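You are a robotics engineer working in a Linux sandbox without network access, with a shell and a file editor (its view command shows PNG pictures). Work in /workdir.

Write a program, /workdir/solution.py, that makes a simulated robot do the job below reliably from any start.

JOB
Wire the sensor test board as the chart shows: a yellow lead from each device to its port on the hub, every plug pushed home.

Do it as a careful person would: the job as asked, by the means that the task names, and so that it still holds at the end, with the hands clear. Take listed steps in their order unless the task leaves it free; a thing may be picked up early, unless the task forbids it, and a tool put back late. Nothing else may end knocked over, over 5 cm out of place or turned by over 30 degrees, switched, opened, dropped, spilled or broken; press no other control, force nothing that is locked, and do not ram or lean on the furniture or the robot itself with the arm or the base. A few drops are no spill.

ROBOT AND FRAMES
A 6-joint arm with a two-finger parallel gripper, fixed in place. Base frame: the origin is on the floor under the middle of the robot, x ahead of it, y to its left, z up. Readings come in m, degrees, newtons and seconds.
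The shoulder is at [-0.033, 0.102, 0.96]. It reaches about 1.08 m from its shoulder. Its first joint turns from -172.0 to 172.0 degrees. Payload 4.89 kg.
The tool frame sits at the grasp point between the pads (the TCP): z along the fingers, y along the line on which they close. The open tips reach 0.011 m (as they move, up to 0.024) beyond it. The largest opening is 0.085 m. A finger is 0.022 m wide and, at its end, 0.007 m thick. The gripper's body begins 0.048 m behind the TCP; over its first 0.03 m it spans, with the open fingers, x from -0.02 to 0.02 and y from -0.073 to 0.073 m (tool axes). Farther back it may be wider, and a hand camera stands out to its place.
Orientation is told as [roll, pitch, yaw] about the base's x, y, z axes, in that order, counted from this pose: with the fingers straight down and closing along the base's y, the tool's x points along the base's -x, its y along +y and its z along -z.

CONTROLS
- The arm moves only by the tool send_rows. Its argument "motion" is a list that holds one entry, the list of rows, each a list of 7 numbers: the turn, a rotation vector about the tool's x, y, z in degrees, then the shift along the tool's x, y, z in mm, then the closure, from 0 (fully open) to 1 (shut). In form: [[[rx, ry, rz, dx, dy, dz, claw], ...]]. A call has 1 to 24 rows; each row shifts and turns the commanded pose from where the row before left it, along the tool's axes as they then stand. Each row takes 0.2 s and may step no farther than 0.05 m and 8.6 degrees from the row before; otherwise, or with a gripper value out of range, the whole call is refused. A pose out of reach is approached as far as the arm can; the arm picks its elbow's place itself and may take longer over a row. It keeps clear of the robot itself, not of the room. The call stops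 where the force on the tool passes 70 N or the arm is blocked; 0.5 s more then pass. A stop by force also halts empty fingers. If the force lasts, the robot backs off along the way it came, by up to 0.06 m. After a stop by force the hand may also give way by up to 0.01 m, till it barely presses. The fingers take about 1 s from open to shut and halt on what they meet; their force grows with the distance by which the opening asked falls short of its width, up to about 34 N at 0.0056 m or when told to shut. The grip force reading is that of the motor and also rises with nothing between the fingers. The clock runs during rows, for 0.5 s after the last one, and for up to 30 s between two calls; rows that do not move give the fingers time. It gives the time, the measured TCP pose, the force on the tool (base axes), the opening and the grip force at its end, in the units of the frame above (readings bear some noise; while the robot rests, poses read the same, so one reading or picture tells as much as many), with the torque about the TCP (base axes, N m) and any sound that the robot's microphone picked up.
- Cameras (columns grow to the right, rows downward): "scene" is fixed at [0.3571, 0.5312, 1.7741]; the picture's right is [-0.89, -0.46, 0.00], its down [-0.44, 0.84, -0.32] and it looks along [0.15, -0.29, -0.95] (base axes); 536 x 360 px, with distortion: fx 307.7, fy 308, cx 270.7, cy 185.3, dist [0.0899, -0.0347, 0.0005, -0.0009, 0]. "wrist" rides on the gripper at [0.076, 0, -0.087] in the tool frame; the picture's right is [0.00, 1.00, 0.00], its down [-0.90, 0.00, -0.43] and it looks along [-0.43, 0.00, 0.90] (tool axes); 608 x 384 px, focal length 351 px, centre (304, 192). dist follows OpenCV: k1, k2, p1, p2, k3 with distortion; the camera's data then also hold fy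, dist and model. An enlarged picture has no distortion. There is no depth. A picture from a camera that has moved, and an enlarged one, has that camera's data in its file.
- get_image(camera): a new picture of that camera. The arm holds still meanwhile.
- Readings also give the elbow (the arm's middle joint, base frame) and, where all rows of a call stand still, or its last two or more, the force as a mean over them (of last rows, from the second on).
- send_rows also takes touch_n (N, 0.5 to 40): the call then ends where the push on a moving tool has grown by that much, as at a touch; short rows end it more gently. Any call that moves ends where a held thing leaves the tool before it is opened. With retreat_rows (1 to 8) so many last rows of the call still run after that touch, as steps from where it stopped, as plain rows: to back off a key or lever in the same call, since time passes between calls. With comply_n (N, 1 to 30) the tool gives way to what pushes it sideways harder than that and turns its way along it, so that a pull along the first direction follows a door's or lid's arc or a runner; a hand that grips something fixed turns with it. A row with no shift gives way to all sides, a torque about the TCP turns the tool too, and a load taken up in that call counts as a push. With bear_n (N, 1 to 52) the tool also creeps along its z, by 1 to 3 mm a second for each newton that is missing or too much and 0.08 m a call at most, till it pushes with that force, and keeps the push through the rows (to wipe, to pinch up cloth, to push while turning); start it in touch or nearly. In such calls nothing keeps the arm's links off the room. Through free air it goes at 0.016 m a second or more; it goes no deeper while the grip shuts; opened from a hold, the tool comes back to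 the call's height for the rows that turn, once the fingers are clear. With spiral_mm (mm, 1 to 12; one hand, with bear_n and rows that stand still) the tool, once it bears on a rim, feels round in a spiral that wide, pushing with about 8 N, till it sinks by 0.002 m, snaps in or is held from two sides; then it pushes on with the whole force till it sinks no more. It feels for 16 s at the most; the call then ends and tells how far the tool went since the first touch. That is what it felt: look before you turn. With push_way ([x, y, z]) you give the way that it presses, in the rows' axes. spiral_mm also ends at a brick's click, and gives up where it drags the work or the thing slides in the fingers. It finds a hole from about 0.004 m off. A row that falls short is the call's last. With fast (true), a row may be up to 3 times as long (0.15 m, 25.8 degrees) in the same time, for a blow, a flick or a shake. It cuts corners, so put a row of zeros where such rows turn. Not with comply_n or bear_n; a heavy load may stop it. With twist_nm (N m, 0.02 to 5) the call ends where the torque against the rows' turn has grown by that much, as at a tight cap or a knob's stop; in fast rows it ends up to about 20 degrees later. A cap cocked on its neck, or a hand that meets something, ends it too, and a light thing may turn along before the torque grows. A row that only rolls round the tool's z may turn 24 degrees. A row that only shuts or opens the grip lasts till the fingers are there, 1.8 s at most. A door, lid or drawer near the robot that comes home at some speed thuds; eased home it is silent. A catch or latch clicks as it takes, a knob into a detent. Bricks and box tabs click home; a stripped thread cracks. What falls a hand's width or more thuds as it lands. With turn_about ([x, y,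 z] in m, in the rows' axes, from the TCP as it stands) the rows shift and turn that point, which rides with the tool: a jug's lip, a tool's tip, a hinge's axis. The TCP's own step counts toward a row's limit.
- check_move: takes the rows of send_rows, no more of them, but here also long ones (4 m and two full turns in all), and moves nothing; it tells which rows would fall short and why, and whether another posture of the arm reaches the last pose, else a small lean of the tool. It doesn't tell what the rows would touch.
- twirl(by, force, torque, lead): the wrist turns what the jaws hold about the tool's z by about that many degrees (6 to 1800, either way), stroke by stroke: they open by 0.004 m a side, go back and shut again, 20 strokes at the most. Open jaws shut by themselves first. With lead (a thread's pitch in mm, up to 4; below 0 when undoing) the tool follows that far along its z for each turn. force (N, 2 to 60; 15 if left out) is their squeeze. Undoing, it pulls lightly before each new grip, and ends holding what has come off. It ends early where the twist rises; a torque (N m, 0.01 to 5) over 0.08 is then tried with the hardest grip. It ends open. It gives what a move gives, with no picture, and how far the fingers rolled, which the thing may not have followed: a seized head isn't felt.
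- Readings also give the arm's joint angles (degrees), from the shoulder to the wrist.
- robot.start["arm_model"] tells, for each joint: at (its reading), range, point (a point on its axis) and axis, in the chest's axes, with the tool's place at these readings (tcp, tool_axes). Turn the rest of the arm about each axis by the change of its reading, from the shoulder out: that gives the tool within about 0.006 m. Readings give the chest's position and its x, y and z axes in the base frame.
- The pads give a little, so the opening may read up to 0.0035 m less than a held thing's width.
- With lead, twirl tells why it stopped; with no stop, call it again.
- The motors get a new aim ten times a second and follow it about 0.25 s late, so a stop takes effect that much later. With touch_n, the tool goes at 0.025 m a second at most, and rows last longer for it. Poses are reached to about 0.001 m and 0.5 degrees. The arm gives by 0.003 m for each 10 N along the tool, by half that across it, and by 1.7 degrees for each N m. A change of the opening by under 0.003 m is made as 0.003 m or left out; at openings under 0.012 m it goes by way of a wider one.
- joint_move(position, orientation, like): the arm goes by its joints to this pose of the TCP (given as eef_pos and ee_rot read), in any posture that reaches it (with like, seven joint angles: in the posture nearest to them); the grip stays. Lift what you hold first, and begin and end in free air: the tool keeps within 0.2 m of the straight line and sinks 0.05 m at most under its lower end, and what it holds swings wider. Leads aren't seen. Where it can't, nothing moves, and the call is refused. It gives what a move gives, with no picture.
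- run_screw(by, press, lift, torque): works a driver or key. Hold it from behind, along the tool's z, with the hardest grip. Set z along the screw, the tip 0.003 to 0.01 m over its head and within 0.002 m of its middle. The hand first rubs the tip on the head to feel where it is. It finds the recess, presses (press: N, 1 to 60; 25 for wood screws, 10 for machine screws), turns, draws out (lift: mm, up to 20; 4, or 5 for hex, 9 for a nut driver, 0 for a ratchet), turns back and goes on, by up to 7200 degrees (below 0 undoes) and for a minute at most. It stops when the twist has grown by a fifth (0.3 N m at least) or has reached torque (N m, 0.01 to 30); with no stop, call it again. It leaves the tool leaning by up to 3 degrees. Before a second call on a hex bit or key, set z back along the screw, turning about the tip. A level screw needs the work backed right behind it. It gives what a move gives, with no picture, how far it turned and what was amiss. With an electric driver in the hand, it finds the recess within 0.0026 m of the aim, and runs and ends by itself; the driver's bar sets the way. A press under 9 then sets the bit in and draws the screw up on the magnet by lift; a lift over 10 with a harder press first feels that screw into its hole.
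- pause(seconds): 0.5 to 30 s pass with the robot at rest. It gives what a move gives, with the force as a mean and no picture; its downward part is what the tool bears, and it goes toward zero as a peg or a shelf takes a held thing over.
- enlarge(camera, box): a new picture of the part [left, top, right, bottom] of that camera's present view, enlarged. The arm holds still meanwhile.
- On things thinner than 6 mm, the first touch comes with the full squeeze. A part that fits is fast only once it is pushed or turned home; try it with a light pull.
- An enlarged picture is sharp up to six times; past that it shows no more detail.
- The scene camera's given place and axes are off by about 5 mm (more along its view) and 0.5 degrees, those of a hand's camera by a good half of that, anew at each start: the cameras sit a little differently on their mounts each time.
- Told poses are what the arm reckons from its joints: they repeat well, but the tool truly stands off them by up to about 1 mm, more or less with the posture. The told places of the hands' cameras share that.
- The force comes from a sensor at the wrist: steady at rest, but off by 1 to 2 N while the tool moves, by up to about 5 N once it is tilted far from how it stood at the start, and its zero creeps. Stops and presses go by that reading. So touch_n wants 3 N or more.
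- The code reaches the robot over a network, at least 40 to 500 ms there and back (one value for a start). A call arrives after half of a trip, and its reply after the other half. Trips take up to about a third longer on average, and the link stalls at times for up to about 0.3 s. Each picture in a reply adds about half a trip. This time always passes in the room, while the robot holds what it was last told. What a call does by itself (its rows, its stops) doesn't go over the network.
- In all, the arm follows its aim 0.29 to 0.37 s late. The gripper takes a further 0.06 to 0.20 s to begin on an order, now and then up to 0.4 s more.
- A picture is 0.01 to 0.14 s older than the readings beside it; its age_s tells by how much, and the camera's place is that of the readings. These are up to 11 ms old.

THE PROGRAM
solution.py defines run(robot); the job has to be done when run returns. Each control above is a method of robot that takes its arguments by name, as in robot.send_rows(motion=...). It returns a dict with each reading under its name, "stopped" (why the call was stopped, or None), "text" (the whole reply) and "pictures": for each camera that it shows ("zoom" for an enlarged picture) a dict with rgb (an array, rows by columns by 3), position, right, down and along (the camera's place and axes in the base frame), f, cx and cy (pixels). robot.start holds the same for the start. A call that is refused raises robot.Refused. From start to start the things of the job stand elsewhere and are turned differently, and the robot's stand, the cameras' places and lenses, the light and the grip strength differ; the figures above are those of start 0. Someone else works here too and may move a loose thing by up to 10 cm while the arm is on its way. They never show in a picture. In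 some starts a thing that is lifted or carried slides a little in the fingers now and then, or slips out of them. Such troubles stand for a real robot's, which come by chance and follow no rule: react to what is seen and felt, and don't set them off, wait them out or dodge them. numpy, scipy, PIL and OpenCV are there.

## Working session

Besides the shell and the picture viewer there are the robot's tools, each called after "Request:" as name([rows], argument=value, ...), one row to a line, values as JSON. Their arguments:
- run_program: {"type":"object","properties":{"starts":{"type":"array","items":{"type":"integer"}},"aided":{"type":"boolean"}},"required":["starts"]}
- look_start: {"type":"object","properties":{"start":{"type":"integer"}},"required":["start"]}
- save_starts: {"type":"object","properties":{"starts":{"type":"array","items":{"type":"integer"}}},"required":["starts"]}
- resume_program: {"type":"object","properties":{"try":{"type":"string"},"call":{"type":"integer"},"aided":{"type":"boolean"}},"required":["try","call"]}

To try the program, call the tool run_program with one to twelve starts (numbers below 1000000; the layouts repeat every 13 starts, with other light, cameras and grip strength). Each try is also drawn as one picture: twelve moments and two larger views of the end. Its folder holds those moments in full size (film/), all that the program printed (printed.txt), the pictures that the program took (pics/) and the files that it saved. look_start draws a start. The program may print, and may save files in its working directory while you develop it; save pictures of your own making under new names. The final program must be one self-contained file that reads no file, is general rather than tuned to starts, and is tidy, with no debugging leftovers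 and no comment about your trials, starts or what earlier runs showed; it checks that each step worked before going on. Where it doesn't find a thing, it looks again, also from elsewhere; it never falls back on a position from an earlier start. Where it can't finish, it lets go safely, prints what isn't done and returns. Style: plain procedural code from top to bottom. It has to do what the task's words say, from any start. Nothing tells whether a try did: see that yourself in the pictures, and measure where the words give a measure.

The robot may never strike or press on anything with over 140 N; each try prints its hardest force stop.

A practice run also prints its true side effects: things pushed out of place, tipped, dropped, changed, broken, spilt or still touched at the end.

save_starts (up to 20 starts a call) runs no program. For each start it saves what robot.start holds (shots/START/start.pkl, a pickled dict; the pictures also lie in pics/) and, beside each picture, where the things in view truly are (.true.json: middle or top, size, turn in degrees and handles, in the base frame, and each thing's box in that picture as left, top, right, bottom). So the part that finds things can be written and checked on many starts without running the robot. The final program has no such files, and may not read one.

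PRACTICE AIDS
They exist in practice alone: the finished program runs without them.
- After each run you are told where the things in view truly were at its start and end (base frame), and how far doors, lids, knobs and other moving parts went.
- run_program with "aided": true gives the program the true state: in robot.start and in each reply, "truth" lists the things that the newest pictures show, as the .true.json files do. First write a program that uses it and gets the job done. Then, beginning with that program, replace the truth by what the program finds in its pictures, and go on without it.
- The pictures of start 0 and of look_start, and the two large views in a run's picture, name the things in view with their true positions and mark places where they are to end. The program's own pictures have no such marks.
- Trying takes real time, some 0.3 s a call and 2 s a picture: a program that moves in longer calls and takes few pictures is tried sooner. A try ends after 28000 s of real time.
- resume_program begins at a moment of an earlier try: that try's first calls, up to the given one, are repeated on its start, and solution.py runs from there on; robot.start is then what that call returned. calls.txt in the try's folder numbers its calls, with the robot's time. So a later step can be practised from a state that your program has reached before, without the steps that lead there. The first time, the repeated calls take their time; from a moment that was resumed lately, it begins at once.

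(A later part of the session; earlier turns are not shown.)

Request:
run_program(starts=[0,1], aided=true)

```text
start 0: the program ran to its end; ended at 2043 s after 844 calls; force stops 0; side effects: none; picture: runs/018_start0/film.png
truly, at the start (base frame, m): yellow lead middle [0.498, 0.583, 0.743]; yellow plug middle [0.48, 0.483, 0.747], turned 8.0 degrees; yellow plug middle [0.52, 0.483, 0.747], turned 172.0 degrees; yellow lead middle [0.587, 0.556, 0.743]; yellow plug middle [0.556, 0.459, 0.747], turned 0.0 degrees; yellow plug middle [0.596, 0.454, 0.747], turned 165.0 degrees; yellow lead middle [0.689, 0.566, 0.743]; yellow plug middle [0.644, 0.475, 0.747], turned -9.0 degrees; yellow plug middle [0.682, 0.465, 0.747], turned 156.0 degrees; yellow lead middle [0.813, 0.547, 0.743]; yellow plug middle [0.767, 0.456, 0.747], turned -9.0 degrees; yellow plug middle [0.805, 0.446, 0.747], turned 155.0 degrees; yellow lead middle [0.517, -0.128, 0.743]; yellow plug middle [0.517, -0.026, 0.747], turned -3.0 degrees; yellow plug middle [0.556, -0.033, 0.747], turned 155.0 degrees; yellow lead middle [0.604, -0.138, 0.743]
truly, at the end (base frame, m): yellow lead middle [0.645, 0.238, 0.813]; yellow plug middle [0.645, 0.165, 0.792], turned -102.0 degrees; yellow plug middle [0.577, 0.277, 0.792], turned -91.0 degrees; yellow lead middle [0.599, 0.315, 0.831]; yellow plug middle [0.534, 0.276, 0.793], turned -115.0 degrees; yellow plug middle [0.645, 0.255, 0.792], turned 18.0 degrees; yellow lead middle [0.56, 0.337, 0.821]; yellow plug middle [0.569, 0.222, 0.799], turned -32.0 degrees; yellow lead middle [0.548, 0.262, 0.827]; yellow plug middle [0.553, 0.357, 0.754], turned 108.0 degrees; yellow plug middle [0.54, 0.124, 0.793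], turned -164.0 degrees; yellow lead middle [0.533, 0.151, 0.836]; yellow plug middle [0.533, 0.143, 0.792], turned -60.0 degrees; yellow plug middle [0.465, 0.21, 0.792], turned -80.0 degrees; yellow lead middle [0.555, 0.29, 0.816]; yellow plug middle [0.534, 0.232, 0.792], turned -18.0 degrees
177, 42, 0.56), (1, 7, 9, 97, -4, 0.55)]
[1829] grip slant 25 [-21. -11.   4.] [-0.032  0.056  0.066] [-0.2   0.14 -0.97]
[1844] recheck (0.09, array([ 1.5,  3.2, -2.4]))
[1844] TROUBLE the plug is no longer where it was seen
[1858] found [(-3, 6, 7, 146, 76, 0.67), (-4, 2, 2, -180, 5, 0.65), (-3, 2, -5, -176, 45, 0.56), (2, 1, 2, -39, 41, 0.55)]
[1858] grip slant 25 [-34. -11.   0.] [-0.032  0.056  0.067] [-0.2   0.14 -0.97]
[1874] recheck (0.13, array([-1.5, -1.6, -1.5]))
[1874] TROUBLE the plug is no longer where it was seen
[1888] found [(-3, 6, 7, 150, 76, 0.68), (-10, 10, -3, 124, 33, 0.65), (-3, 2, 2, -180, 5, 0.63), (2, 1, 2, -39, 40, 0.57), (-10, 1, 4, 139, 9, 0.55)]
[1888] grip slant 25 [-30. -11.   0.] [-0.031  0.055  0.066] [-0.2   0.12 -0.97]
[1903] recheck (0.11, array([-1.4, -1.5, -1.9]))
[1903] TROUBLE the plug is no longer where it was seen
[1916] found [(-3, 6, 7, 146, 76, 0.68), (-10, 10, -3, 115, 38, 0.65), (-4, 2, 2, -180, 6, 0.64), (2, 0, 2, -40, 41, 0.57)]
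[1916] grip slant 25 [-34. -11.   0.] [-0.032  0.055  0.067] [-0.2   0.13 -0.97]
[1931] recheck (0.13, array([-1.5, -1.5, -1.7]))
[1931] TROUBLE the plug is no longer where it was seen
[1945] found [(-3, 6, 7, 146, 76, 0.68), (-10, 8, -3, -145, 64, 0.67), (-3, 2, 2, -180, 6, 0.64), (2, 0, 2, -39, 40, 0.58)]
[1945] grip slant 25 [-34. -11.   0.] [-0.032  0.055  0.067] [-0.21  0.14 -0.97]
[1960] recheck (0.13, array([-1.6, -1.4, -1.9]))
[1960] TROUBLE the plug is no longer where it was seen
[1974] found [(-3, 6, 7, 148, 76, 0.67), (-4, 2, 2, 180, 5, 0.64), (2, 1, 2, -39, 42, 0.57)]
[1974] grip slant 25 [-32. -11.   0.] [-0.032  0.055  0.067] [-0.21  0.13 -0.97]
[1990] recheck (0.13, array([-1.5, -1.8, -1.4]))
[1990] TROUBLE the plug is no longer where it was seen
[2005] found [(-3, 6, 7, 146, 76, 0.68), (-3, 2, 2, -180, 6, 0.65), (2, 1, 2, -39, 41, 0.57)]
[2005] grip slant 25 [-34. -11.  -0.] [-0.032  0.056  0.067] [-0.2   0.14 -0.97]
[2021] recheck (0.13, array([-1.6, -1.6, -1.8]))
[2021] TROUBLE the plug is no longer where it was seen
[2042] check [1, 'BELT', 5, 'NEST B', 8, 'GATE', 6, 'AIR', 'NEST A', 7, 'READY'] [[1.0, 0.8999999761581421, 0.8999999761581421, 0.8999999761581421, 1.0, 1.0, 0.699999988079071, 1.0, 0.8999999761581421, 1.0, 1.0], [1.0, 0.699999988079071, 1.0, 0.8999999761581421, 1.0, 1.0, 1.0, 1.0, 0.800000011920929, 1.0, nan], [1.0, 0.800000011920929, 1.0, 0.5, 1.0, 1.0, 1.0, nan, nan, 1.0, 1.0]]
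Not done: the lead of NEST A
Not done: the lead of CLAMP



 SEATED 11

start 1: the program ran to its end; ended at 2378 s after 1146 calls; force stops 0; side effects: none; picture: runs/018_start1/film.png
truly, at the start (base frame, m): yellow lead middle [0.573, 0.546, 0.743]; yellow plug middle [0.592, 0.446, 0.747], turned 29.0 degrees; yellow plug middle [0.629, 0.461, 0.747], turned -167.0 degrees; yellow lead middle [0.684, 0.577, 0.743]; yellow plug middle [0.709, 0.479, 0.747], turned 32.0 degrees; yellow plug middle [0.745, 0.496, 0.747], turned -163.0 degrees; yellow lead middle [0.915, 0.49, 0.743]; yellow plug middle [0.914, 0.388, 0.747], turned 17.0 degrees; yellow plug middle [0.953, 0.396, 0.747], turned -178.0 degrees; yellow lead middle [0.812, 0.545, 0.743]; yellow plug middle [0.786, 0.447, 0.747], turned 3.0 degrees; yellow plug middle [0.826, 0.444, 0.747], turned 167.0 degrees; yellow lead middle [0.575, -0.136, 0.743]; yellow plug middle [0.606, -0.039, 0.747], turned -20.0 degrees; yellow plug middle [0.641, -0.058, 0.747], turned 138.0 degrees; yellow lead middle [0.78, -0.168, 0.745]
truly, at the end (base frame, m): yellow lead middle [0.721, 0.233, 0.828]; yellow plug middle [0.795, 0.166, 0.792], turned -113.0 degrees; yellow plug middle [0.727, 0.276, 0.792], turned -71.0 degrees; yellow lead middle [0.754, 0.317, 0.826]; yellow plug middle [0.683, 0.277, 0.793], turned -109.0 degrees; yellow plug middle [0.795, 0.255, 0.792], turned 4.0 degrees; yellow lead middle [0.647, 0.198, 0.783]; yellow plug middle [0.737, 0.18, 0.792], turned -67.0 degrees; yellow plug middle [0.591, 0.323, 0.753], turned -176.0 degrees; yellow lead middle [0.617, 0.253, 0.811]; yellow plug middle [0.683, 0.232, 0.792], turned -91.0 degrees; yellow plug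 middle [0.615, 0.32, 0.792], turned 160.0 degrees; yellow lead middle [0.706, 0.135, 0.843]; yellow plug middle [0.615, 0.1, 0.792], turned -116.0 degrees; yellow plug middle [0.728, 0.232, 0.793], turned -165.0 degrees; yellow lead middle [0.695, 0.168, 0.797]
[2185] found []
[2185] TROUBLE the plug is no longer where it was seen
[2198] found [(7, -7, -3, -75, 9, 0.67), (3, 2, 2, 27, 46, 0.63), (1, 1, 7, 99, 67, 0.57), (-8, 0, 1, -3, 49, 0.55)]
[2198] landing 5.86 [-0.022 -0.268 -0.031]
[2209] found []
[2209] TROUBLE the plug is no longer where it was seen
[2220] found [(7, -7, -2, -75, 9, 0.67), (3, 2, 2, 27, 47, 0.62), (1, 1, 7, 99, 67, 0.59), (-8, 0, 1, -3, 48, 0.57)]
[2220] landing 6.73 [ 0.022  0.228 -0.031]
[2231] found [(0, 2, 10, 94, 76, 0.56)]
[2231] grip slant 25 [-86. -11.   0.] [0.002 0.016 0.098] [-0.02  0.23 -0.97]
[2236] recheck (-0.12, array([ 0.2, -0.4,  1.7]))
[2236] TROUBLE the plug is no longer where it was seen
[2245] found [(7, -7, -3, -75, 9, 0.66), (3, 2, 2, 29, 47, 0.62), (-8, 0, 1, 19, 77, 0.57), (1, 1, 7, 97, 67, 0.56), (7, -5, 5, -104, 76, 0.55)]
[2245] landing 6.74 [ 0.065 -0.268 -0.031]
[2262] found [(7, -7, -3, -73, 2, 0.9)]
[2262] TROUBLE the plug is no longer where it was seen
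[2268] ===== READY
[2273] found [(-7, 9, -3, -9, 22, 0.72)]
[2288] drift [-0.9 -0.5 -2.6]
[2288] side -1.0 [(15, -24)]
[2288] landing 1.82 [-0.022 -0.272 -0.031]
[2293] found [(18, -26, -3, 61, 0, 0.98), (15, -24, -3, 61, 0, 0.98), (16, -25, 3, 63, -1, 0.61)]
[2293] grip slant 35 [-119.   55.    0.] [ 0.151 -0.243 -0.031] [ 0.48  0.88 -0.  ]
[2297] recheck (0.97, array([-0.2, -0.1,  0. ]))
[2300] closed 0.014 [1.1, 0.8, 0.9]
[2317] insert 7 1.14 [-10. -35.  -0.]
[2319] hold [ 1.  0. -2.] [-0.83  0.76  0.37]
[2319] hole 0.97 [ 0.2 -0.2  0. ]
[2322] touch [0.4 0.7 5.2] 
[2325] pushed 22 [0.5 1.2 0.8] snap
[2336] found [(4, -23, -3, -101, 0, 0.87)]
[2336] grip slant 45 [74. 45. -7.] [ 0.035 -0.23  -0.031] [-0.19 -0.98 -0.  ]
[2339] recheck (0.97, array([ 0.5, -0.2,  0. ]))
[2342] closed 0.014 [0.5, 0.6, 1.8]
[2344] insert READY 0.3 [130. -45.  -0.]
[2351] hold [-0.2  0.  -2. ] [-0.92  0.56  0.72]
[2351] hole 0.78 [-0.4  0.2  0. ]
[2354] touch [0.5 0.8 5.1] 
[2357] pushed 22 [0.8 0.3 0.8] snap
[2366] drift [ 2.  -0.3  1.6]
[2377] check [1, 'BELT', 5, 'NEST B', 'GATE', 2, 'CLAMP', 6, 'AIR', 7, 'READY'] [[1.0, 0.6000000238418579, 1.0, 0.6000000238418579, 1.0, 0.800000011920929, 1.0, 0.8999999761581421, 1.0, 0.699999988079071, 1.0], [1.0, 0.6000000238418579, 1.0, 0.6000000238418579, 1.0, 1.0, nan, 1.0, 1.0, 1.0, nan], [0.800000011920929, 0.699999988079071, 0.800000011920929, 0.6000000238418579, 1.0, 0.4000000059604645, 1.0, 1.0, nan, 1.0, 1.0]]
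Not done: the lead of NEST A
Not done: the lead of GATE



 SEATED 11
```

```bash
cd /workdir; ls; ls src; wc -l src/*; ls runs/018_start0 | head -50; grep -nE "TROUBLE|HEARD|STOPPED|SPIRAL|PUT DOWN|=====" runs/018_start0/printed.txt | head -80
```

```text
__pycache__
build.py
hold.py
lib.py
mont.py
off.py
pics
runs
shots
solution.py
src
start0
t.py
t2.py
tri.py
v
a_base.py
b_move.py
b_plan.py
c_see.py
d_plug.py
e_work.py
z_main.py
z_probe.py
z_test1.py
z_test2.py
z_test3.py
zz_debug.py
   79 src/a_base.py
   45 src/b_move.py
  144 src/b_plan.py
  252 src/c_see.py
  136 src/d_plug.py
  434 src/e_work.py
   34 src/z_main.py
   16 src/z_probe.py
   25 src/z_test1.py
   22 src/z_test2.py
   23 src/z_test3.py
   23 src/zz_debug.py
 1233 total
S.pkl
S0039.pkl
S0133.pkl
S0223.pkl
S0317.pkl
S0553.pkl
S0705.pkl
S0796.pkl
S0902.pkl
S1258.pkl
S1504.pkl
S1791.pkl
calls.txt
film
film.png
k0078_hold.pkl
k0121_hold.pkl
k0167_hold.pkl
k0211_hold.pkl
k0263_hold.pkl
k0305_hold.pkl
k0353_hold.pkl
k0625_hold.pkl
k0682_hold.pkl
k0746_hold.pkl
k0783_hold.pkl
k0834_hold.pkl
k0870_hold.pkl
k0978_hold.pkl
pics
printed.txt
s0100_lying.png
s0189_lying.png
s0284_lying.png
s0353_trouble.png
s0394_trouble.png
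s0418_trouble.png
s0443_trouble.png
s0471_trouble.png
s0495_trouble.png
s0520_trouble.png
s0546_trouble.png
s0572_trouble.png
s0643_lying.png
s0654_trouble.png
s0665_lying.png
s0770_lying.png
s0855_lying.png
s0981_failed.png
s0984_trouble.png
3:[39] ===== BELT
25:[133] ===== NEST B
47:[223] ===== GATE
70:[317] ===== CLAMP
82:[353] TROUBLE the plug is not seen between the fingers
88:[394] TROUBLE the plug is no longer where it was seen
92:[418] TROUBLE the plug is no longer where it was seen
96:[443] TROUBLE the plug is no longer where it was seen
100:[471] TROUBLE the plug is no longer where it was seen
104:[495] TROUBLE the plug is no longer where it was seen
108:[520] TROUBLE the plug is no longer where it was seen
112:[546] TROUBLE the plug is no longer where it was seen
113:[553] ===== AIR
119:[572] TROUBLE the plug is no longer where it was seen
138:[654] TROUBLE the plug was missed
147:[698] SPIRAL [-4.   5.6  1. ] stopped in row 3: it sank and bears again, or is h 
149:[705] ===== NEST A
172:[796] ===== READY
197:[902] ===== CLAMP
205:[932] PUT DOWN 2.42 [ 0.03   0.17  -0.027] [ 0. -1.  0.]
214:[984] TROUBLE the plug cannot be brought to its socket as it is held
215:[996] HEARD pop
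221:[1040] TROUBLE the plug is no longer where it was seen
225:[1075] TROUBLE the plug is no longer where it was seen
229:[1108] TROUBLE the plug is no longer where it was seen
233:[1145] TROUBLE the plug is no longer where it was seen
237:[1179] TROUBLE the plug is no longer where it was seen
241:[1212] TROUBLE the plug is no longer where it was seen
245:[1249] TROUBLE the plug is no longer where it was seen
246:[1258] ===== NEST A
250:[1281] TROUBLE the plug is no longer where it was seen
254:[1311] TROUBLE the plug is no longer where it was seen
258:[1339] TROUBLE the plug is no longer where it was seen
262:[1367] TROUBLE the plug is no longer where it was seen
266:[1397] TROUBLE the plug is no longer where it was seen
270:[1426] TROUBLE the plug is no longer where it was seen
274:[1457] TROUBLE the plug is no longer where it was seen
278:[1484] TROUBLE the plug is no longer where it was seen
280:[1504] ===== CLAMP
284:[1533] TROUBLE the plug is no longer where it was seen
288:[1568] TROUBLE the plug is no longer where it was seen
292:[1603] TROUBLE the plug is no longer where it was seen
296:[1638] TROUBLE the plug is no longer where it was seen
300:[1674] TROUBLE the plug is no longer where it was seen
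304:[1710] TROUBLE the plug is no longer where it was seen
308:[1745] TROUBLE the plug is no longer where it was seen
312:[1781] TROUBLE the plug is no longer where it was seen
313:[1791] ===== NEST A
317:[1816] TROUBLE the plug is no longer where it was seen
321:[1844] TROUBLE the plug is no longer where it was seen
325:[1874] TROUBLE the plug is no longer where it was seen
329:[1903] TROUBLE the plug is no longer where it was seen
333:[1931] TROUBLE the plug is no longer where it was seen
337:[1960] TROUBLE the plug is no longer where it was seen
341:[1990] TROUBLE the plug is no longer where it was seen
345:[2021] TROUBLE the plug is no longer where it was seen
```

```bash
cd /workdir; cat src/a_base.py src/b_move.py src/b_plan.py
```

```text
"""Wire the sensor test board: one yellow lead from each device to its port on the hub."""
from itertools import combinations, product
from types import SimpleNamespace

import cv2
import numpy as np
from scipy import ndimage
from scipy.optimize import least_squares, linear_sum_assignment
from scipy.spatial.transform import Rotation

UP = np.array([0.0, 0.0, 1.0])

# The board, in its own frame: x to the back, y to the left, origin amid the hub at socket level.
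PORTS = {n + 1: (0.022 if n < 4 else -0.022, 0.066 - 0.044 * (n % 4)) for n in range(8)}
DEVICES = {"NEST A": (0.09, 0.135), "NEST B": (0.09, 0.045), "BELT": (0.09, -0.045),
           "READY": (0.09, -0.135), "AIR": (-0.09, 0.11), "GATE": (-0.09, 0.0),
           "CLAMP": (-0.09, -0.11)}
SOCKETS = {**PORTS, **DEVICES}
SOCKET_HEIGHT, SEAT = 0.0382, -0.0012
PLATE_HEIGHT = 0.004

# The chart: its size, its lean, the hub drawing on it and the colours that stand for the devices.
CHART_SIZE = (0.42, 0.30)
CHART_LEAN = np.radians(30)
DRAWING_AT = (0.139, 0.138)
DRAWING_SIZE = (0.129, 0.078)
COLOURS = {"NEST A": (0.25, 0.48, 0.92), "NEST B": (1.05, 0.58, 0.2), "BELT": (0.98, 0.25, 0.28),
           "READY": (0.27, 0.76, 0.4), "AIR": (0.66, 0.68, 0.72), "GATE": (1.08, 1.08, 1.08),
           "CLAMP": (0.56, 0.31, 0.76), None: (0.28, 0.28, 0.3)}

# A plug, along its axis from the face that meets the socket.
PIN, BAND, BODY, TAIL = 0.009, (0.0025, 0.0071), 0.0273, 0.039
RADIUS = 0.0071
EDGES = (0.0022, 0.0082, 0.028)
CORD = 0.30

# The hand.
LENS = np.array([0.0765, 0.0, -0.0868])
LENS_AXES = np.array([[0, 1, 0], [-0.9028, 0, -0.4301], [-0.4301, 0, 0.9028]]).T
FINGER_TIP, FINGER_HALF = 0.0235, 0.011
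PICTURE = (608, 384)
JAWS = 0.026

S = SimpleNamespace()


class Trouble(Exception):
    """A step did not work."""


# ---------------------------------------------------------------- geometry

def unit(v):
    v = np.asarray(v, float)
    return v / np.maximum(np.linalg.norm(v, axis=-1, keepdims=True), 1e-12)


def spin(angle):
    c, s = np.cos(angle), np.sin(angle)
    return np.array([[c, -s, 0], [s, c, 0], [0, 0, 1]])


def attitude(yaw, pitch, roll=0.0):
    """Tool axes as columns; a positive pitch lifts the camera's side of the hand."""
    return Rotation.from_euler("xyz", [roll, pitch, yaw], degrees=True).as_matrix() * [-1, 1, -1]


def on_board(x, y, z=0.0):
    return S.origin + spin(S.yaw) @ [x, y, z]


def to_board(points):
    return (np.asarray(points) - S.origin) @ spin(S.yaw)


def socket_at(name):
    return on_board(*SOCKETS[name])


# ---------------------------------------------------------------- moving

def note(reply):
    """Take over the readings of a reply, and keep what was heard."""
    S.reply = reply
    S.at = np.array(reply["eef_pos"], float)
    roll, pitch, yaw = reply["ee_rot"]
    S.axes = attitude(yaw, pitch, roll)
    S.heard += str(reply.get("heard") or "")
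    log("HEARD", reply["heard"]) if reply.get("heard") and reply["heard"] != "snap" else None
    S.popped |= "pop" in str(reply.get("heard"))
    if reply["stopped"]:
        S.aim = (S.at, S.axes)
    return reply


def glide(poses, step=0.035, turn=8.0, **options):
    """Go through the poses on straight lines; tells whether the end was reached."""
    rows = []
    at, axes = S.aim
    for goal, goal_axes in poses:
        twist = Rotation.from_matrix(axes.T @ goal_axes).as_rotvec()
        n = int(np.ceil(max(np.linalg.norm(goal - at) / step, np.degrees(np.linalg.norm(twist)) / turn, 1e-6)))
        for k in range(n):
            now = axes @ Rotation.from_rotvec(twist * k / n).as_matrix()
            rows.append([float(v) for v in (*np.degrees(twist / n), *((goal - at) @ now * 1000 / n), S.claw)])
        at, axes = goal, goal_axes
    calls = -(-len(rows) // 24)
    for part in np.array_split(np.array(rows), calls):
        if note(S.robot.send_rows(motion=[part.tolist()], **options))["stopped"]:
            log("STOPPED", S.reply["stopped"][:70], S.reply["contact_force"]) if "touch_n" not in options else None
            return False
    S.aim = (at, axes)
    return True


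def set_grip(width):
    S.claw = float(np.clip(1 - width / 0.085, 0, 1))
    note(S.robot.send_rows(motion=[[[0, 0, 0, 0, 0, 0, S.claw]]]))


def holding():
    return S.claw == 1 and 0.009 < S.reply["grip_width"] < 0.0175


# ---------------------------------------------------------------- keeping clear

def dot(a, b):
    return np.sum(a * b, axis=-1)


def arm_at(at, axes):
    """For tool poses: balls along the wrist and forearm, the wrist's roll, and whether the arm gets there."""
    base = S.chest + [0.06, 0, 0]
    z = axes[..., 2]
    wrist = at - 0.242 * z - base
    radius = np.maximum(np.hypot(wrist[..., 0], wrist[..., 1]), 0.135)
    swing = np.arctan2(wrist[..., 1], wrist[..., 0]) - np.arcsin(0.134 / radius)
    ahead = np.stack([np.cos(swing), np.sin(swing), 0 * swing], -1)
    left = np.cross(UP, ahead)
    link = unit(np.cross(z, left))
    knuckle = wrist - 0.1 * link
    reach = np.hypot(dot(knuckle, ahead), knuckle[..., 2])
    bend = np.arccos(np.clip((reach ** 2 - 0.425 ** 2 - 0.392 ** 2) / (2 * 0.425 * 0.392), -1, 1))
    lean = np.arctan2(dot(knuckle, ahead), knuckle[..., 2]) - np.arctan2(0.392 * np.sin(bend), 0.425 + 0.392 * np.cos(bend))
    elbow = 0.425 * (np.sin(lean)[..., None] * ahead + np.cos(lean)[..., None] * UP)
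    end = knuckle - 0.127 * left
    roll = np.degrees(np.arctan2(dot(np.cross(axes[..., 0], link), z), -dot(link, axes[..., 0])))
    fits = (reach < 0.806) & (reach > 0.22) & (radius > 0.24) & (np.abs(dot(z, left)) < 0.95) & (np.abs(roll) < 168)
    balls = [wrist - 0.015 * z, (wrist + knuckle) / 2, knuckle - 0.015 * link, (knuckle + end) / 2, end - 0.015 * left]
    balls += [end + (elbow - end) * t for t in (0.15, 0.3, 0.45, 0.6)]
    return np.stack(balls, -2) + base, roll, fits


def hand_balls(width):
    """The hand as balls (x, y, z, radius) in the tool frame; the finger tips come first."""
    half = width / 2
    balls = [(x, side * (half + y), FINGER_TIP - 0.002, 0.002)
             for x in (-0.009, 0, 0.009) for y in (0.002, 0.005) for side in (-1, 1)]
    balls += [(x, side * (half + y), z, r) for side in (-1, 1) for x in (-0.006, 0.006)
              for y, z, r in ((0.005, 0.011, 0.006), (0.007, 0.0, 0.008), (0.008, -0.012, 0.009))]
    balls += [(0, side * y, z, r) for side in (-1, 1)
              for y, z, r in ((half + 0.012, -0.025, 0.016), (0.038, -0.042, 0.02), (0.052, -0.06, 0.021), (0.02, -0.06, 0.024))]
    balls += [(0, 0, z, 0.045) for z in (-0.1, -0.135, -0.17, -0.205)]
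    balls += [(-0.046, y, z, 0.016) for y in (-0.01, 0.01) for z in (-0.085, -0.11)]
    return np.array(balls + [(0.079, 0, -0.094, 0.024), (0.052, 0, -0.105, 0.012)])


def box_distance(points, centre, half):
    over = np.abs(points - centre) - half
    return np.linalg.norm(np.maximum(over, 0), axis=-1) + np.minimum(over.max(-1), 0)


def rod_distance(points, one, other):
    along = np.clip(dot(points - one, other - one) / dot(other - one, other - one), 0, 1)
    return np.linalg.norm(points - one - along[..., None] * (other - one), axis=-1)


def room_at(points, plugs=()):
    """Distance of points from the table, the board, the chart and the plugs."""
    if S.origin is None:
        return points[..., 2] - S.table - 0.1
    local = to_board(points)
    low = -SOCKET_HEIGHT
    gaps = [local[..., 2] - low, box_distance(local, (0, 0, low), (0.14, 0.19, PLATE_HEIGHT)),
            box_distance(local, (0, 0, low), (0.046, 0.097, -low)),
            box_distance(local, (0.135, 0, low), (0.003, 0.19, 0.052))]
    gaps += [box_distance(local, (x, y - 0.009, low), (0.016, 0.025, -low)) for x, y in DEVICES.values()]
    gaps += [rod_distance(points, socket_at(name), socket_at(name) + (TAIL + 0.005) * UP) - RADIUS for name in S.seated]
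    gaps += [rod_distance(points, p.face - RADIUS * p.way, p.face - (BODY - 0.003) * p.way) - RADIUS for p in plugs]
    if S.chart:
        corner, yaw = S.chart
        up, right = chart_axes(yaw)
        frame = np.array([up, right, np.cross(up, right)]).T
        half = np.array([CHART_SIZE[1], CHART_SIZE[0], 0.2]) / 2
        gaps.append(box_distance((points - corner) @ frame, half, half) - 0.015)
    return np.min(gaps, axis=0)


def body_points(at, axes, width):
    """Middles and radii of all balls of the hand and the arm, and whether the arm gets there."""
    hand = hand_balls(width)
    arm, _, fits = arm_at(at, axes)
    points = np.concatenate([at[..., None, :] + hand[:, :3] @ np.swapaxes(axes, -1, -2), arm], -2)
    return points, np.concatenate([hand[:, 3], np.full(arm.shape[-2], 0.058)]), fits


def strain(at, axes, width, plugs=(), slack=0.0):
    """How tight tool poses are: small in the open, infinite where something would be hit or out of reach."""
    points, radii, fits = body_points(at, axes, width)
    gaps = room_at(points, plugs) - radii
    cost = np.exp(-np.maximum(gaps[..., 24:].min(-1), 0) / 0.012)
    return np.where(fits & (gaps[..., :12].min(-1) > -slack) & (gaps[..., 12:].min(-1) > 0), cost, np.inf)


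def angles_of(axes, at):
    """Yaw, pitch and roll of a pose, the yaw counted the way that the wrist can go."""
    roll, pitch, yaw = Rotation.from_matrix(axes * [-1, 1, -1]).as_euler("xyz", degrees=True)
    wrist = at - 0.242 * axes[:, 2] - S.chest
    middle = np.degrees(np.arctan2(wrist[1], wrist[0])) - 12 - arm_at(at, axes)[1]
    return np.array([middle + (yaw - middle + 180) % 360 - 180, pitch, roll])


def route(goal, headroom):
    """Poses from here to a goal: up, across with all parts at headroom over the table, and down."""
    (at, axes), (goal_at, goal_axes) = S.aim, goal
    first, last = angles_of(axes, at), angles_of(goal_axes, goal_at)
    count = int(max(np.abs(last - first).max() / 7.0, np.linalg.norm(goal_at - at) / 0.04)) + 2
    share = np.linspace(0, 1, count)[:, None]
    turns = np.array([attitude(*angles) for angles in first + share * (last - first)])
    places = at + share * (goal_at - at)
    width = 0.085 * (1 - S.claw)
    for _ in range(12):
        points, radii, fits = body_points(places, turns, width)
        lack = np.maximum(S.table + headroom - (points[..., 2] - radii).min(-1), 0)
        tight = (room_at(points) - radii).min(-1) < 0.012
        lack = np.maximum(lack, 0.03 * ndimage.maximum_filter1d(tight, 3))
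        far = np.linalg.norm(points[:, -7] - S.chest - [0.06, 0, 0], axis=1) > 0.8
        if lack.max() < 1e-4 and not far.any():
            break
        places = places + lack[:, None] * UP - 0.015 * far[:, None] * unit((points[:, -7] - S.chest) * [1, 1, 0])
    log("route unfit", fits.astype(int)) if not fits.all() else None
    return [(at + min(places[0, 2] - at[2], 0.06) * UP, axes), *zip(places, turns), goal]


def travel(at, axes, headroom=0.15):
    """Go to a pose through free air."""
    for _ in range(3):
        if glide(route((at, axes), headroom), step=0.045):
            return
        if S.held and not holding():
            raise Trouble("the plug slipped out of the fingers")
        if "left the tool" not in S.reply["stopped"]:
            break
    raise Trouble("the arm was stopped on its way")


def vantage(target, yaw, pitch, distance, row=130, shifts=(0.0,)):
    """Free poses to look from, as near to the asked ones as the arm and the room allow."""
    changes = sorted(product((0, 20, -20, 40, -40, 65, -65, 90, -90, 135, -135), (0, 12, -12, 25), (1, 0.85, 1.2)),
                     key=lambda c: abs(c[0]) + 2.5 * abs(c[1]) + 150 * abs(c[2] - 1))
    for turn, tilt, scale in changes:
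        at, axes = viewpoint(target, yaw + turn, pitch + tilt, distance * scale, row)
        places = at + np.array(shifts)[:, None] * axes[:, 1]
        if strain(places, np.array([axes] * len(places)), 0.085 * (1 - S.claw)).max() < 0.1:
            return [(place, axes) for place in places]
    raise Trouble("there is no free place to look from")
```

```bash
cd /workdir; cat src/c_see.py src/d_plug.py
```

```text
# ---------------------------------------------------------------- pictures

def mounted(view, mount):
    """Place and axes of the camera of a picture, with the mount's error taken out."""
    return view.told_at + view.told_axes @ mount[:3], view.told_axes @ Rotation.from_rotvec(mount[3:]).as_matrix()


def make_view(picture):
    axes = np.array([picture["right"], picture["down"], picture["along"]], float).T
    view = SimpleNamespace(rgb=np.asarray(picture["rgb"], np.float32), f=float(picture["f"]),
                           centre=np.array([picture["cx"], picture["cy"]], float),
                           told_at=np.array(picture["position"], float),
                           told_axes=Rotation.from_matrix(axes).as_matrix())
    view.at, view.axes = mounted(view, S.mount)
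    view.tool_axes = view.told_axes @ LENS_AXES.T
    view.tool_at = view.told_at - view.tool_axes @ LENS
    view.yellow = yellow_of(view.rgb)
    return view


def look(target=None, span=None):
    """A picture from the hand; with a target, enlarged to show about span metres around it."""
    box = [0, 0, *PICTURE]
    if target is not None:
        at, axes = lens_pose(S.at, S.axes)
        q = (target - at) @ axes
        size = np.array(PICTURE) * np.clip(S.focal * span / q[2] / PICTURE[0], 1 / 6, 1)
        corner = np.clip(S.focal * q[:2] / q[2] + (PICTURE - size) / 2, 0, PICTURE - size)
        box = [int(round(v)) for v in (*corner, *(corner + size))]
    view = make_view(S.robot.enlarge(camera="wrist", box=box)["pictures"]["zoom"])
    if np.linalg.norm(S.aim[0] - view.tool_at) > 0.0025:
        log("drift", np.round((S.aim[0] - view.tool_at) * 1000, 1))
    S.aim = (view.tool_at, view.tool_axes)
    return view


def lens_pose(at, axes):
    own = axes @ LENS_AXES
    return at + axes @ LENS + own @ S.mount[:3], own


def viewpoint(target, yaw, pitch, distance, row=130):
    """The tool pose from which the target shows in the middle column at the given row."""
    axes = attitude(yaw, pitch)
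    sight = lens_pose(np.zeros(3), axes)[1] @ unit([0, row - PICTURE[1] / 2, S.focal])
    return target - distance * sight - axes @ LENS, axes


def project(view, points):
    q = (points - view.at) @ view.axes
    return view.centre + view.f * q[..., :2] / np.maximum(q[..., 2:], 1e-3)


def sight_line(view, pixels):
    q = (np.asarray(pixels, float) - view.centre) / view.f
    return unit(np.concatenate([q, np.ones_like(q[..., :1])], -1) @ view.axes.T)


def sample(image, pixels, outside=np.nan):
    """Values of a picture at pixel positions of any shape."""
    flat = np.asarray(pixels, np.float32).reshape(-1, 2) - 0.5
    grid = np.resize(flat, (-(-len(flat) // 1024), 1024, 2))
    values = cv2.remap(image, grid, None, cv2.INTER_LINEAR, borderMode=cv2.BORDER_CONSTANT,
                       borderValue=(outside,) * 4)
    return values.reshape(-1, *image.shape[2:])[:len(flat)].reshape(*np.shape(pixels)[:-1], *image.shape[2:])


def plane_grid(centre, along, across, half, step):
    """Points of a plane: rows go along, columns go across."""
    a, b = (np.arange(-round(h / step), round(h / step) + 1) * step for h in half)
    return centre + a[:, None, None] * along + b[None, :, None] * across


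def flatten(view, image, grid):
    values = sample(image, project(view, grid))
    missing = np.isnan(values)
    return np.where(missing, 0 if missing.all() else np.nanmean(values), values).astype(np.float32)


def best_match(image, pattern):
    """Likeness and place (row, column) of the pattern's middle in the image."""
    rows, cols = np.indices(image.shape)
    never_flat = (image + 4.0 * ((rows + cols) % 2)).astype(np.float32)
    scores = cv2.matchTemplate(never_flat, pattern.astype(np.float32), cv2.TM_CCOEFF_NORMED)
    row, col = np.unravel_index(scores.argmax(), scores.shape)
    return float(scores[row, col]), (row + pattern.shape[0] // 2, col + pattern.shape[1] // 2)


# ---------------------------------------------------------------- the board and the chart

def ring_pattern(distance, soft):
    return np.clip((0.0083 - distance) / soft + 0.5, 0, 1) * np.clip((distance - 0.0032) / soft + 0.5, 0, 1)


def hub_pattern(step):
    """The hub's top: a light ring and a digit for each port."""
    grid = plane_grid(np.zeros(3), np.eye(3)[0], np.eye(3)[1], (0.039, 0.087), step)
    pattern = np.zeros(grid.shape[:2])
    for port in PORTS.values():
        pattern += ring_pattern(np.linalg.norm(grid[..., :2] - port, axis=-1), step)
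        pattern += 0.6 * np.all(np.abs(grid[..., :2] - port - [-0.008, 0.017]) < [0.009, 0.005], axis=-1)
    return pattern


def match_hub(view, near, half, step, heights, yaws):
    """The best place, height and turn of the hub in a picture, with its likeness."""
    grey = cv2.GaussianBlur(view.rgb.mean(2), (0, 0), 0.7)
    pattern = cv2.GaussianBlur(hub_pattern(step), (0, 0), 0.6)
    best = (0.0, near, 0.0)
    for height in heights:
        centre = view.at + (near - view.at) * (height - view.at[2]) / (near[2] - view.at[2])
        for yaw in yaws:
            grid = plane_grid(centre, spin(yaw)[:, 0], spin(yaw)[:, 1], half, step)
            score, place = best_match(flatten(view, grey, grid), pattern)
            if score > best[0]:
                best = (score, grid[place], yaw)
    return best


def find_rings(view):
    """Pixels of the hub's ports in a picture."""
    grey = view.rgb.mean(2)
    step = 0.0002
    patch = plane_grid(np.zeros(3), np.eye(3)[0], np.eye(3)[1], (0.011, 0.011), step)
    pattern = ring_pattern(np.linalg.norm(patch, axis=-1), 0.0008)
    found = {}
    for port in PORTS:
        grid = plane_grid(socket_at(port), np.eye(3)[0], np.eye(3)[1], (0.021, 0.021), step)
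        score, place = best_match(flatten(view, grey, grid), pattern)
        if score > 0.7:
            found[port] = project(view, grid[place])
    return found


def fit_board(sightings):
    """Fit the board's pose and the camera's mount to the ports as seen from several sides."""
    def misses(x):
        out = [x[4:7] / 0.003, x[7:10] / 0.006, x[10:] / 0.0004]
        for k, (view, found) in enumerate(sightings):
            at, axes = mounted(view, x[4:10])
            points = np.array([(*PORTS[p], 0) for p in found]) @ spin(x[3]).T + x[:3]
            q = (points - at - x[10 + 3 * k:13 + 3 * k]) @ axes
            seen = (np.array(list(found.values())) - view.centre) / view.f
            out.append((q[:, :2] - seen * q[:, 2:]).ravel() / 0.00015)
        return np.concatenate(out)

    first = np.concatenate([S.origin, [S.yaw], S.mount, np.zeros(3 * len(sightings))])
    x = least_squares(misses, first, loss="soft_l1", f_scale=2.0, x_scale=0.001).x
    S.origin, S.yaw, S.mount = x[:3], x[3], x[4:10]
    S.table = S.origin[2] - SOCKET_HEIGHT


def spot_board(near):
    """Look down on a place; if the hub shows there, take its pose from that picture."""
    travel(*vantage(near, np.degrees(np.arctan2(near[1], near[0])) / 2, 5, 0.6)[0])
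    view = look()
    score, place, yaw = match_hub(view, near, (0.36, 0.5), 0.004, near[2] + np.arange(-0.06, 0.07, 0.03),
                                  np.radians(np.arange(-180, 180, 5)))
    if score < 0.55:
        return None
    close = look(place, 0.36)
    score, S.origin, S.yaw = match_hub(close, place, (0.075, 0.125), 0.0015,
                                       place[2] + np.arange(-0.09, 0.1, 0.015),
                                       yaw + np.radians(np.arange(-6, 7, 2)))
    found = find_rings(close)
    return (close, found) if len(found) >= 6 else None


def survey_board():
    """Find the board, then measure it and the camera's mount from several sides."""
    scene = S.robot.start["pictures"]["scene"]
    level = S.chest[2] - 0.18
    at, along = np.array(scene["position"]), np.array(scene["along"])
    aimed = at + along * (level - at[2]) / along[2]
    places = [aimed] + [[0.6 * np.cos(a), 0.6 * np.sin(a), level] for a in np.radians([20, -20, 55, -55])]
    for place in places:
        sighting = spot_board(np.array(place))
        if sighting:
            break
    else:
        raise Trouble("the board was not found")
    sightings = [sighting]
    fit_board(sightings)
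    for yaw, pitch in ((0, 22), (80, 5), (70, -25), (0, -20), (-70, -25), (-80, 5)):
        travel(*vantage(S.origin, np.degrees(S.yaw) + yaw, pitch, 0.33)[0])
        view = look(S.origin, 0.3)
        found = find_rings(view)
        if len(found) >= 5:
            sightings.append((view, found))
            fit_board(sightings)
    if len(sightings) < 4:
        raise Trouble("the hub could not be measured")
    rings = [socket_at(port) + 0.006 * spin(angle)[0] for port in PORTS for angle in range(6)]
    white = np.nanmedian([sample(view.rgb, project(view, np.array(rings))) for view, _ in sightings], axis=(0, 1))
    S.balance = white.mean() / white


def chart_axes(yaw):
    """The chart's upward and rightward directions."""
    return spin(yaw) @ [np.sin(CHART_LEAN), 0, np.cos(CHART_LEAN)], spin(yaw) @ [0, -1, 0]


def match_drawing(view, near, half, step, yaws):
    """The best place and turn of the chart's hub drawing in a picture, with its likeness."""
    grey = cv2.GaussianBlur(view.rgb.mean(2), (0, 0), 0.7)
    grid = plane_grid(np.zeros(3), np.eye(3)[0], np.eye(3)[1], np.array(DRAWING_SIZE[::-1]) / 2 + 0.015, step)
    pattern = 1.0 * np.any(np.abs(grid[..., :2]) > np.array(DRAWING_SIZE[::-1]) / 2, axis=-1)
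    for port in PORTS:
        pattern += 0.55 * (np.linalg.norm(grid[..., :2] - disc_at(port), axis=-1) < 0.0138)
    best = (0.0, near, 0.0)
    for depth in np.arange(-4, 5) * step * 8:
        for yaw in yaws:
            grid = plane_grid(near + depth * unit(near - view.at), *chart_axes(yaw), half, step)
            score, place = best_match(flatten(view, grey, grid), pattern)
            if score > best[0]:
                best = (score, grid[place], yaw)
    return best


def disc_at(port):
    return np.array(PORTS[port]) * [0.0187 / 0.022, -0.03 / 0.044]


def read_chart():
    """Find the chart and read each device's port from the colours in its hub drawing."""
    height = S.table + 0.003 + DRAWING_AT[1] * np.cos(CHART_LEAN)
    for side, pitch in ((0.03, -25), (0.2, -30), (-0.15, -30), (0.03, -15)):
        near = on_board(0.31, side, height - S.origin[2])
        travel(*vantage(near, np.degrees(S.yaw), pitch, 0.5, 150)[0])
        score, place, yaw = match_drawing(look(), near, (0.2, 0.32), 0.003, S.yaw + np.radians(np.arange(-30, 31, 6)))
        if score < 0.6:
            continue
        view = look(place, 0.25)
        score, place, yaw = match_drawing(view, place, (0.07, 0.095), 0.001, yaw + np.radians(np.arange(-8, 9, 2)))
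        up, right = chart_axes(yaw)

        def colour(spots):
            return np.nanmedian(sample(view.rgb, project(view, place + np.array(spots) @ [up, right])), axis=0)

        paper = colour([(a, b) for a in (-0.048, 0.048) for b in np.linspace(-0.06, 0.06, 9)])
        beside_digit = [(a, b) for a in (-0.003, 0, 0.003) for b in (-0.0102, -0.009, 0.009, 0.0102)]
        seen = np.array([colour(disc_at(port) + beside_digit) / paper for port in PORTS])
        cost = np.linalg.norm(seen[:, None] - np.array(list(COLOURS.values())), axis=2)
        ports, names = linear_sum_assignment(np.nan_to_num(cost, nan=9.0))
        log("chart", round(score, 2), np.round(place, 3), round(np.degrees(yaw)), np.round(cost[ports, names], 2))
        if score > 0.7 and cost[ports, names].max() < 0.4:
            place = view.at + (place - view.at) * (height - view.at[2]) / (place[2] - view.at[2])
            S.chart = (place - DRAWING_AT[0] * right - DRAWING_AT[1] * up, yaw)
            return {list(COLOURS)[n]: list(PORTS)[p] for p, n in zip(ports, names) if list(COLOURS)[n]}
    raise Trouble("the chart could not be read")


# ---------------------------------------------------------------- finding plugs

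def yellow_of(rgb):
    """How yellow each pixel is, from 0 to 1."""
    red, green, blue = np.moveaxis(cv2.GaussianBlur(rgb, (0, 0), 0.7) * S.balance, -1, 0)
    strength = (np.minimum(red, 1.15 * green) - blue) / (np.maximum(red, green) + 20)
    hue = (green + 3) / (red + 3)
    return (np.clip((strength - 0.12) / 0.2, 0, 1) * np.clip((hue - 0.68) / 0.07, 0, 1)
            * np.clip((1.25 - hue) / 0.1, 0, 1)).astype(np.float32)


def draw_plug(eye, rays, face, way, soft):
    """What rays from an eye meet of a plug: shares of its yellow, of its black band and of the air beside it."""
    def edge(distance):
        return 1 / (1 + np.exp(np.clip(-2.5 * distance / soft, -30, 30)))

    def chord(radius):
        half = np.sqrt(np.maximum(radius ** 2 - miss ** 2, 0)) * slant / across
        return depth + half, depth - np.abs(half), depth + np.abs(half)

    def solid(radius, start, stop):
        _, near, far = chord(radius)
        return edge(radius - miss) * edge((far - start) * across) * edge((stop - near) * across)

    off = eye - face
    slant = way @ rays.T
    across = np.sqrt(np.maximum(1 - slant ** 2, 1e-3))
    height = dot(off, way)[..., None]
    reach = (height * slant - off @ rays.T) / across ** 2
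    miss = np.sqrt(np.maximum(dot(off, off)[..., None] - height ** 2 - (reach * across) ** 2, 1e-12))
    depth = -height - reach * slant
    entry = chord(RADIUS)[0]
    body = solid(RADIUS, 0, BODY)
    sleeve = solid(np.interp(depth, [BODY, TAIL], [0.0051, 0.0032]), BODY - 0.002, TAIL)
    band = edge(RADIUS - miss) * edge((entry - BAND[0]) * across) * edge((BAND[1] - entry) * across)
    pin = solid(0.0025, -PIN, 0) * (slant < 0)
    beside = solid(RADIUS + 0.005, 0.003, BODY - 0.003) * (1 - solid(RADIUS + 0.002, -0.01, TAIL + 0.01))
    return np.maximum(body - band, sleeve) * (1 - pin), band, beside


def patch_of(view, middle, step):
    """Rays round a point's image and the yellow that they see; None if the picture does not show the point."""
    sight = unit(middle - view.at)
    side = unit(np.cross(sight, view.axes[:, 1]))
    grid = plane_grid(middle, side, np.cross(sight, side), (0.027, 0.027), step).reshape(-1, 3)
    grid = grid[np.linalg.norm(grid - middle, axis=1) < 0.027]
    seen = sample(view.yellow, project(view, grid))
    known = np.isfinite(seen)
    if known.mean() < 0.85 or sight @ view.axes[:, 2] < 0:
        return None
    return view.at, unit(grid[known] - view.at), seen[known]


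def likeness(patches, face, way, soft):
    """How well plugs agree with the patches: about 1 for a true one."""
    scores = []
    for eye, rays, seen in patches:
        yellow, band, beside = draw_plug(eye, rays, face, way, soft)
        shares = [(part ** 3 @ seen + 0.3) / ((part ** 3).sum(-1) + 1) for part in (yellow, band, beside)]
        scores.append(shares[0] - 0.6 * shares[1] - 0.5 * shares[2])
    return np.mean(scores, axis=0)


def direction(heading, dip):
    return np.stack([np.cos(dip) * np.cos(heading), np.cos(dip) * np.sin(heading), -np.sin(dip) + 0 * heading], -1)


def fit_plug(views, face, way):
    """Refine a plug's pose; with one view only it is taken to lie flat at the given height."""
    patches = [p for p in (patch_of(view, face - 0.017 * way, 0.0007) for view in views) if p]
    if not patches:
        return None
    flat = len(patches) == 1
    side = unit(np.cross(UP, way) + 1e-9)
    moves = np.array([way, side] if flat else [way, side, np.cross(way, side)])

    def pose(x):
        new_way = unit(way + x[len(moves):] @ moves[1:] / 0.015)
        return face + x[:len(moves)] @ moves + 0.017 * (new_way - way), new_way

    def misses(x, soft):
        return np.concatenate([draw_plug(eye, rays, *pose(x), soft)[0] - seen for eye, rays, seen in patches] + [x * 50])

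    x = np.zeros(2 * len(moves) - 1)
    for soft in (0.0015, 0.0006):
        x = least_squares(lambda mm: misses(mm / 1000, soft), x * 1000 + 0.01, diff_step=None, max_nfev=15, xtol=1e-3).x / 1000
    face, way = pose(x)
    if abs(way[2]) < 0.09 and abs((face - 0.017 * way)[2] - S.table - RADIUS) < 0.0015:
        way = unit(way * [1, 1, 0])
        face = np.array([*face[:2], S.table + RADIUS])
    return SimpleNamespace(face=face, way=way, middle=face - 0.017 * way, views=len(patches),
                           score=float(likeness(patches, face, way, 0.0006)))


def thick_spots(view):
    """Rays to the places of a picture where the yellow is thicker than a cord."""
    scale = view.f * max(-view.axes[2, 2], 0.5) / max(view.at[2] - S.table - 0.02, 0.08)
    thick = cv2.GaussianBlur(view.yellow, (0, 0), 0.004 * scale)
    peaks = (thick > 0.6) & (thick == cv2.dilate(thick, np.ones((int(0.012 * scale) | 1,) * 2, np.uint8)))
    labels, count = ndimage.label(peaks)
    pixels = np.reshape(ndimage.center_of_mass(peaks, labels, range(1, count + 1)), (-1, 2))
    return sight_line(view, pixels[:, ::-1] + 0.5)


def find_plugs(views):
    """The plugs that the views show, best first. One view finds only those that lie flat."""
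    spots = [thick_spots(view) for view in views]
    middles = []
    if len(views) == 1:
        for ray in spots[0]:
            place = views[0].at + ray * (S.table + RADIUS - views[0].at[2]) / ray[2]
            on_plate = np.all(np.abs(to_board(place)[:2]) < (0.14, 0.19))
            middles.append(place + on_plate * PLATE_HEIGHT * ray / ray[2])
    for (one, rays), (other, other_rays) in combinations(zip(views, spots), 2):
        for a, b in product(rays, other_rays):
            (s, t), *_ = np.linalg.lstsq(np.array([a, -b]).T, other.at - one.at, rcond=None)
            p, q = one.at + s * a, other.at + t * b
            if np.linalg.norm(p - q) < 0.006 and -0.005 < p[2] - S.table < 0.16:
                middles.append((p + q) / 2)
    dips = [0] if len(views) == 1 else np.radians([-50, -25, 0, 25, 50, 70, 89])
    ways = np.concatenate([direction(np.linspace(0, 2 * np.pi, int(24 * np.cos(dip)) + 1, endpoint=False), dip) for dip in dips])
    plugs = []
    for middle in middles:
        patches = [p for p in (patch_of(view, middle, 0.0016) for view in views) if p]
        if len(patches) < min(len(views), 2) or any(np.linalg.norm(p.middle - middle) < 0.006 for p in plugs):
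            continue
        tried = np.tile(ways, (3, 1))
        faces = middle + tried * np.repeat([0.016, 0.019, 0.022], len(ways))[:, None]
        scores = likeness(patches, faces, tried, 0.0012)
        plug = fit_plug(views, faces[scores.argmax()], tried[scores.argmax()]) if scores.max() > 0.35 else None
        if plug and plug.score > 0.55:
            plugs.append(plug)
    plugs.sort(key=lambda p: -p.score)
    return [p for k, p in enumerate(plugs) if all(np.linalg.norm(p.middle - q.middle) > 0.011 for q in plugs[:k])]
```

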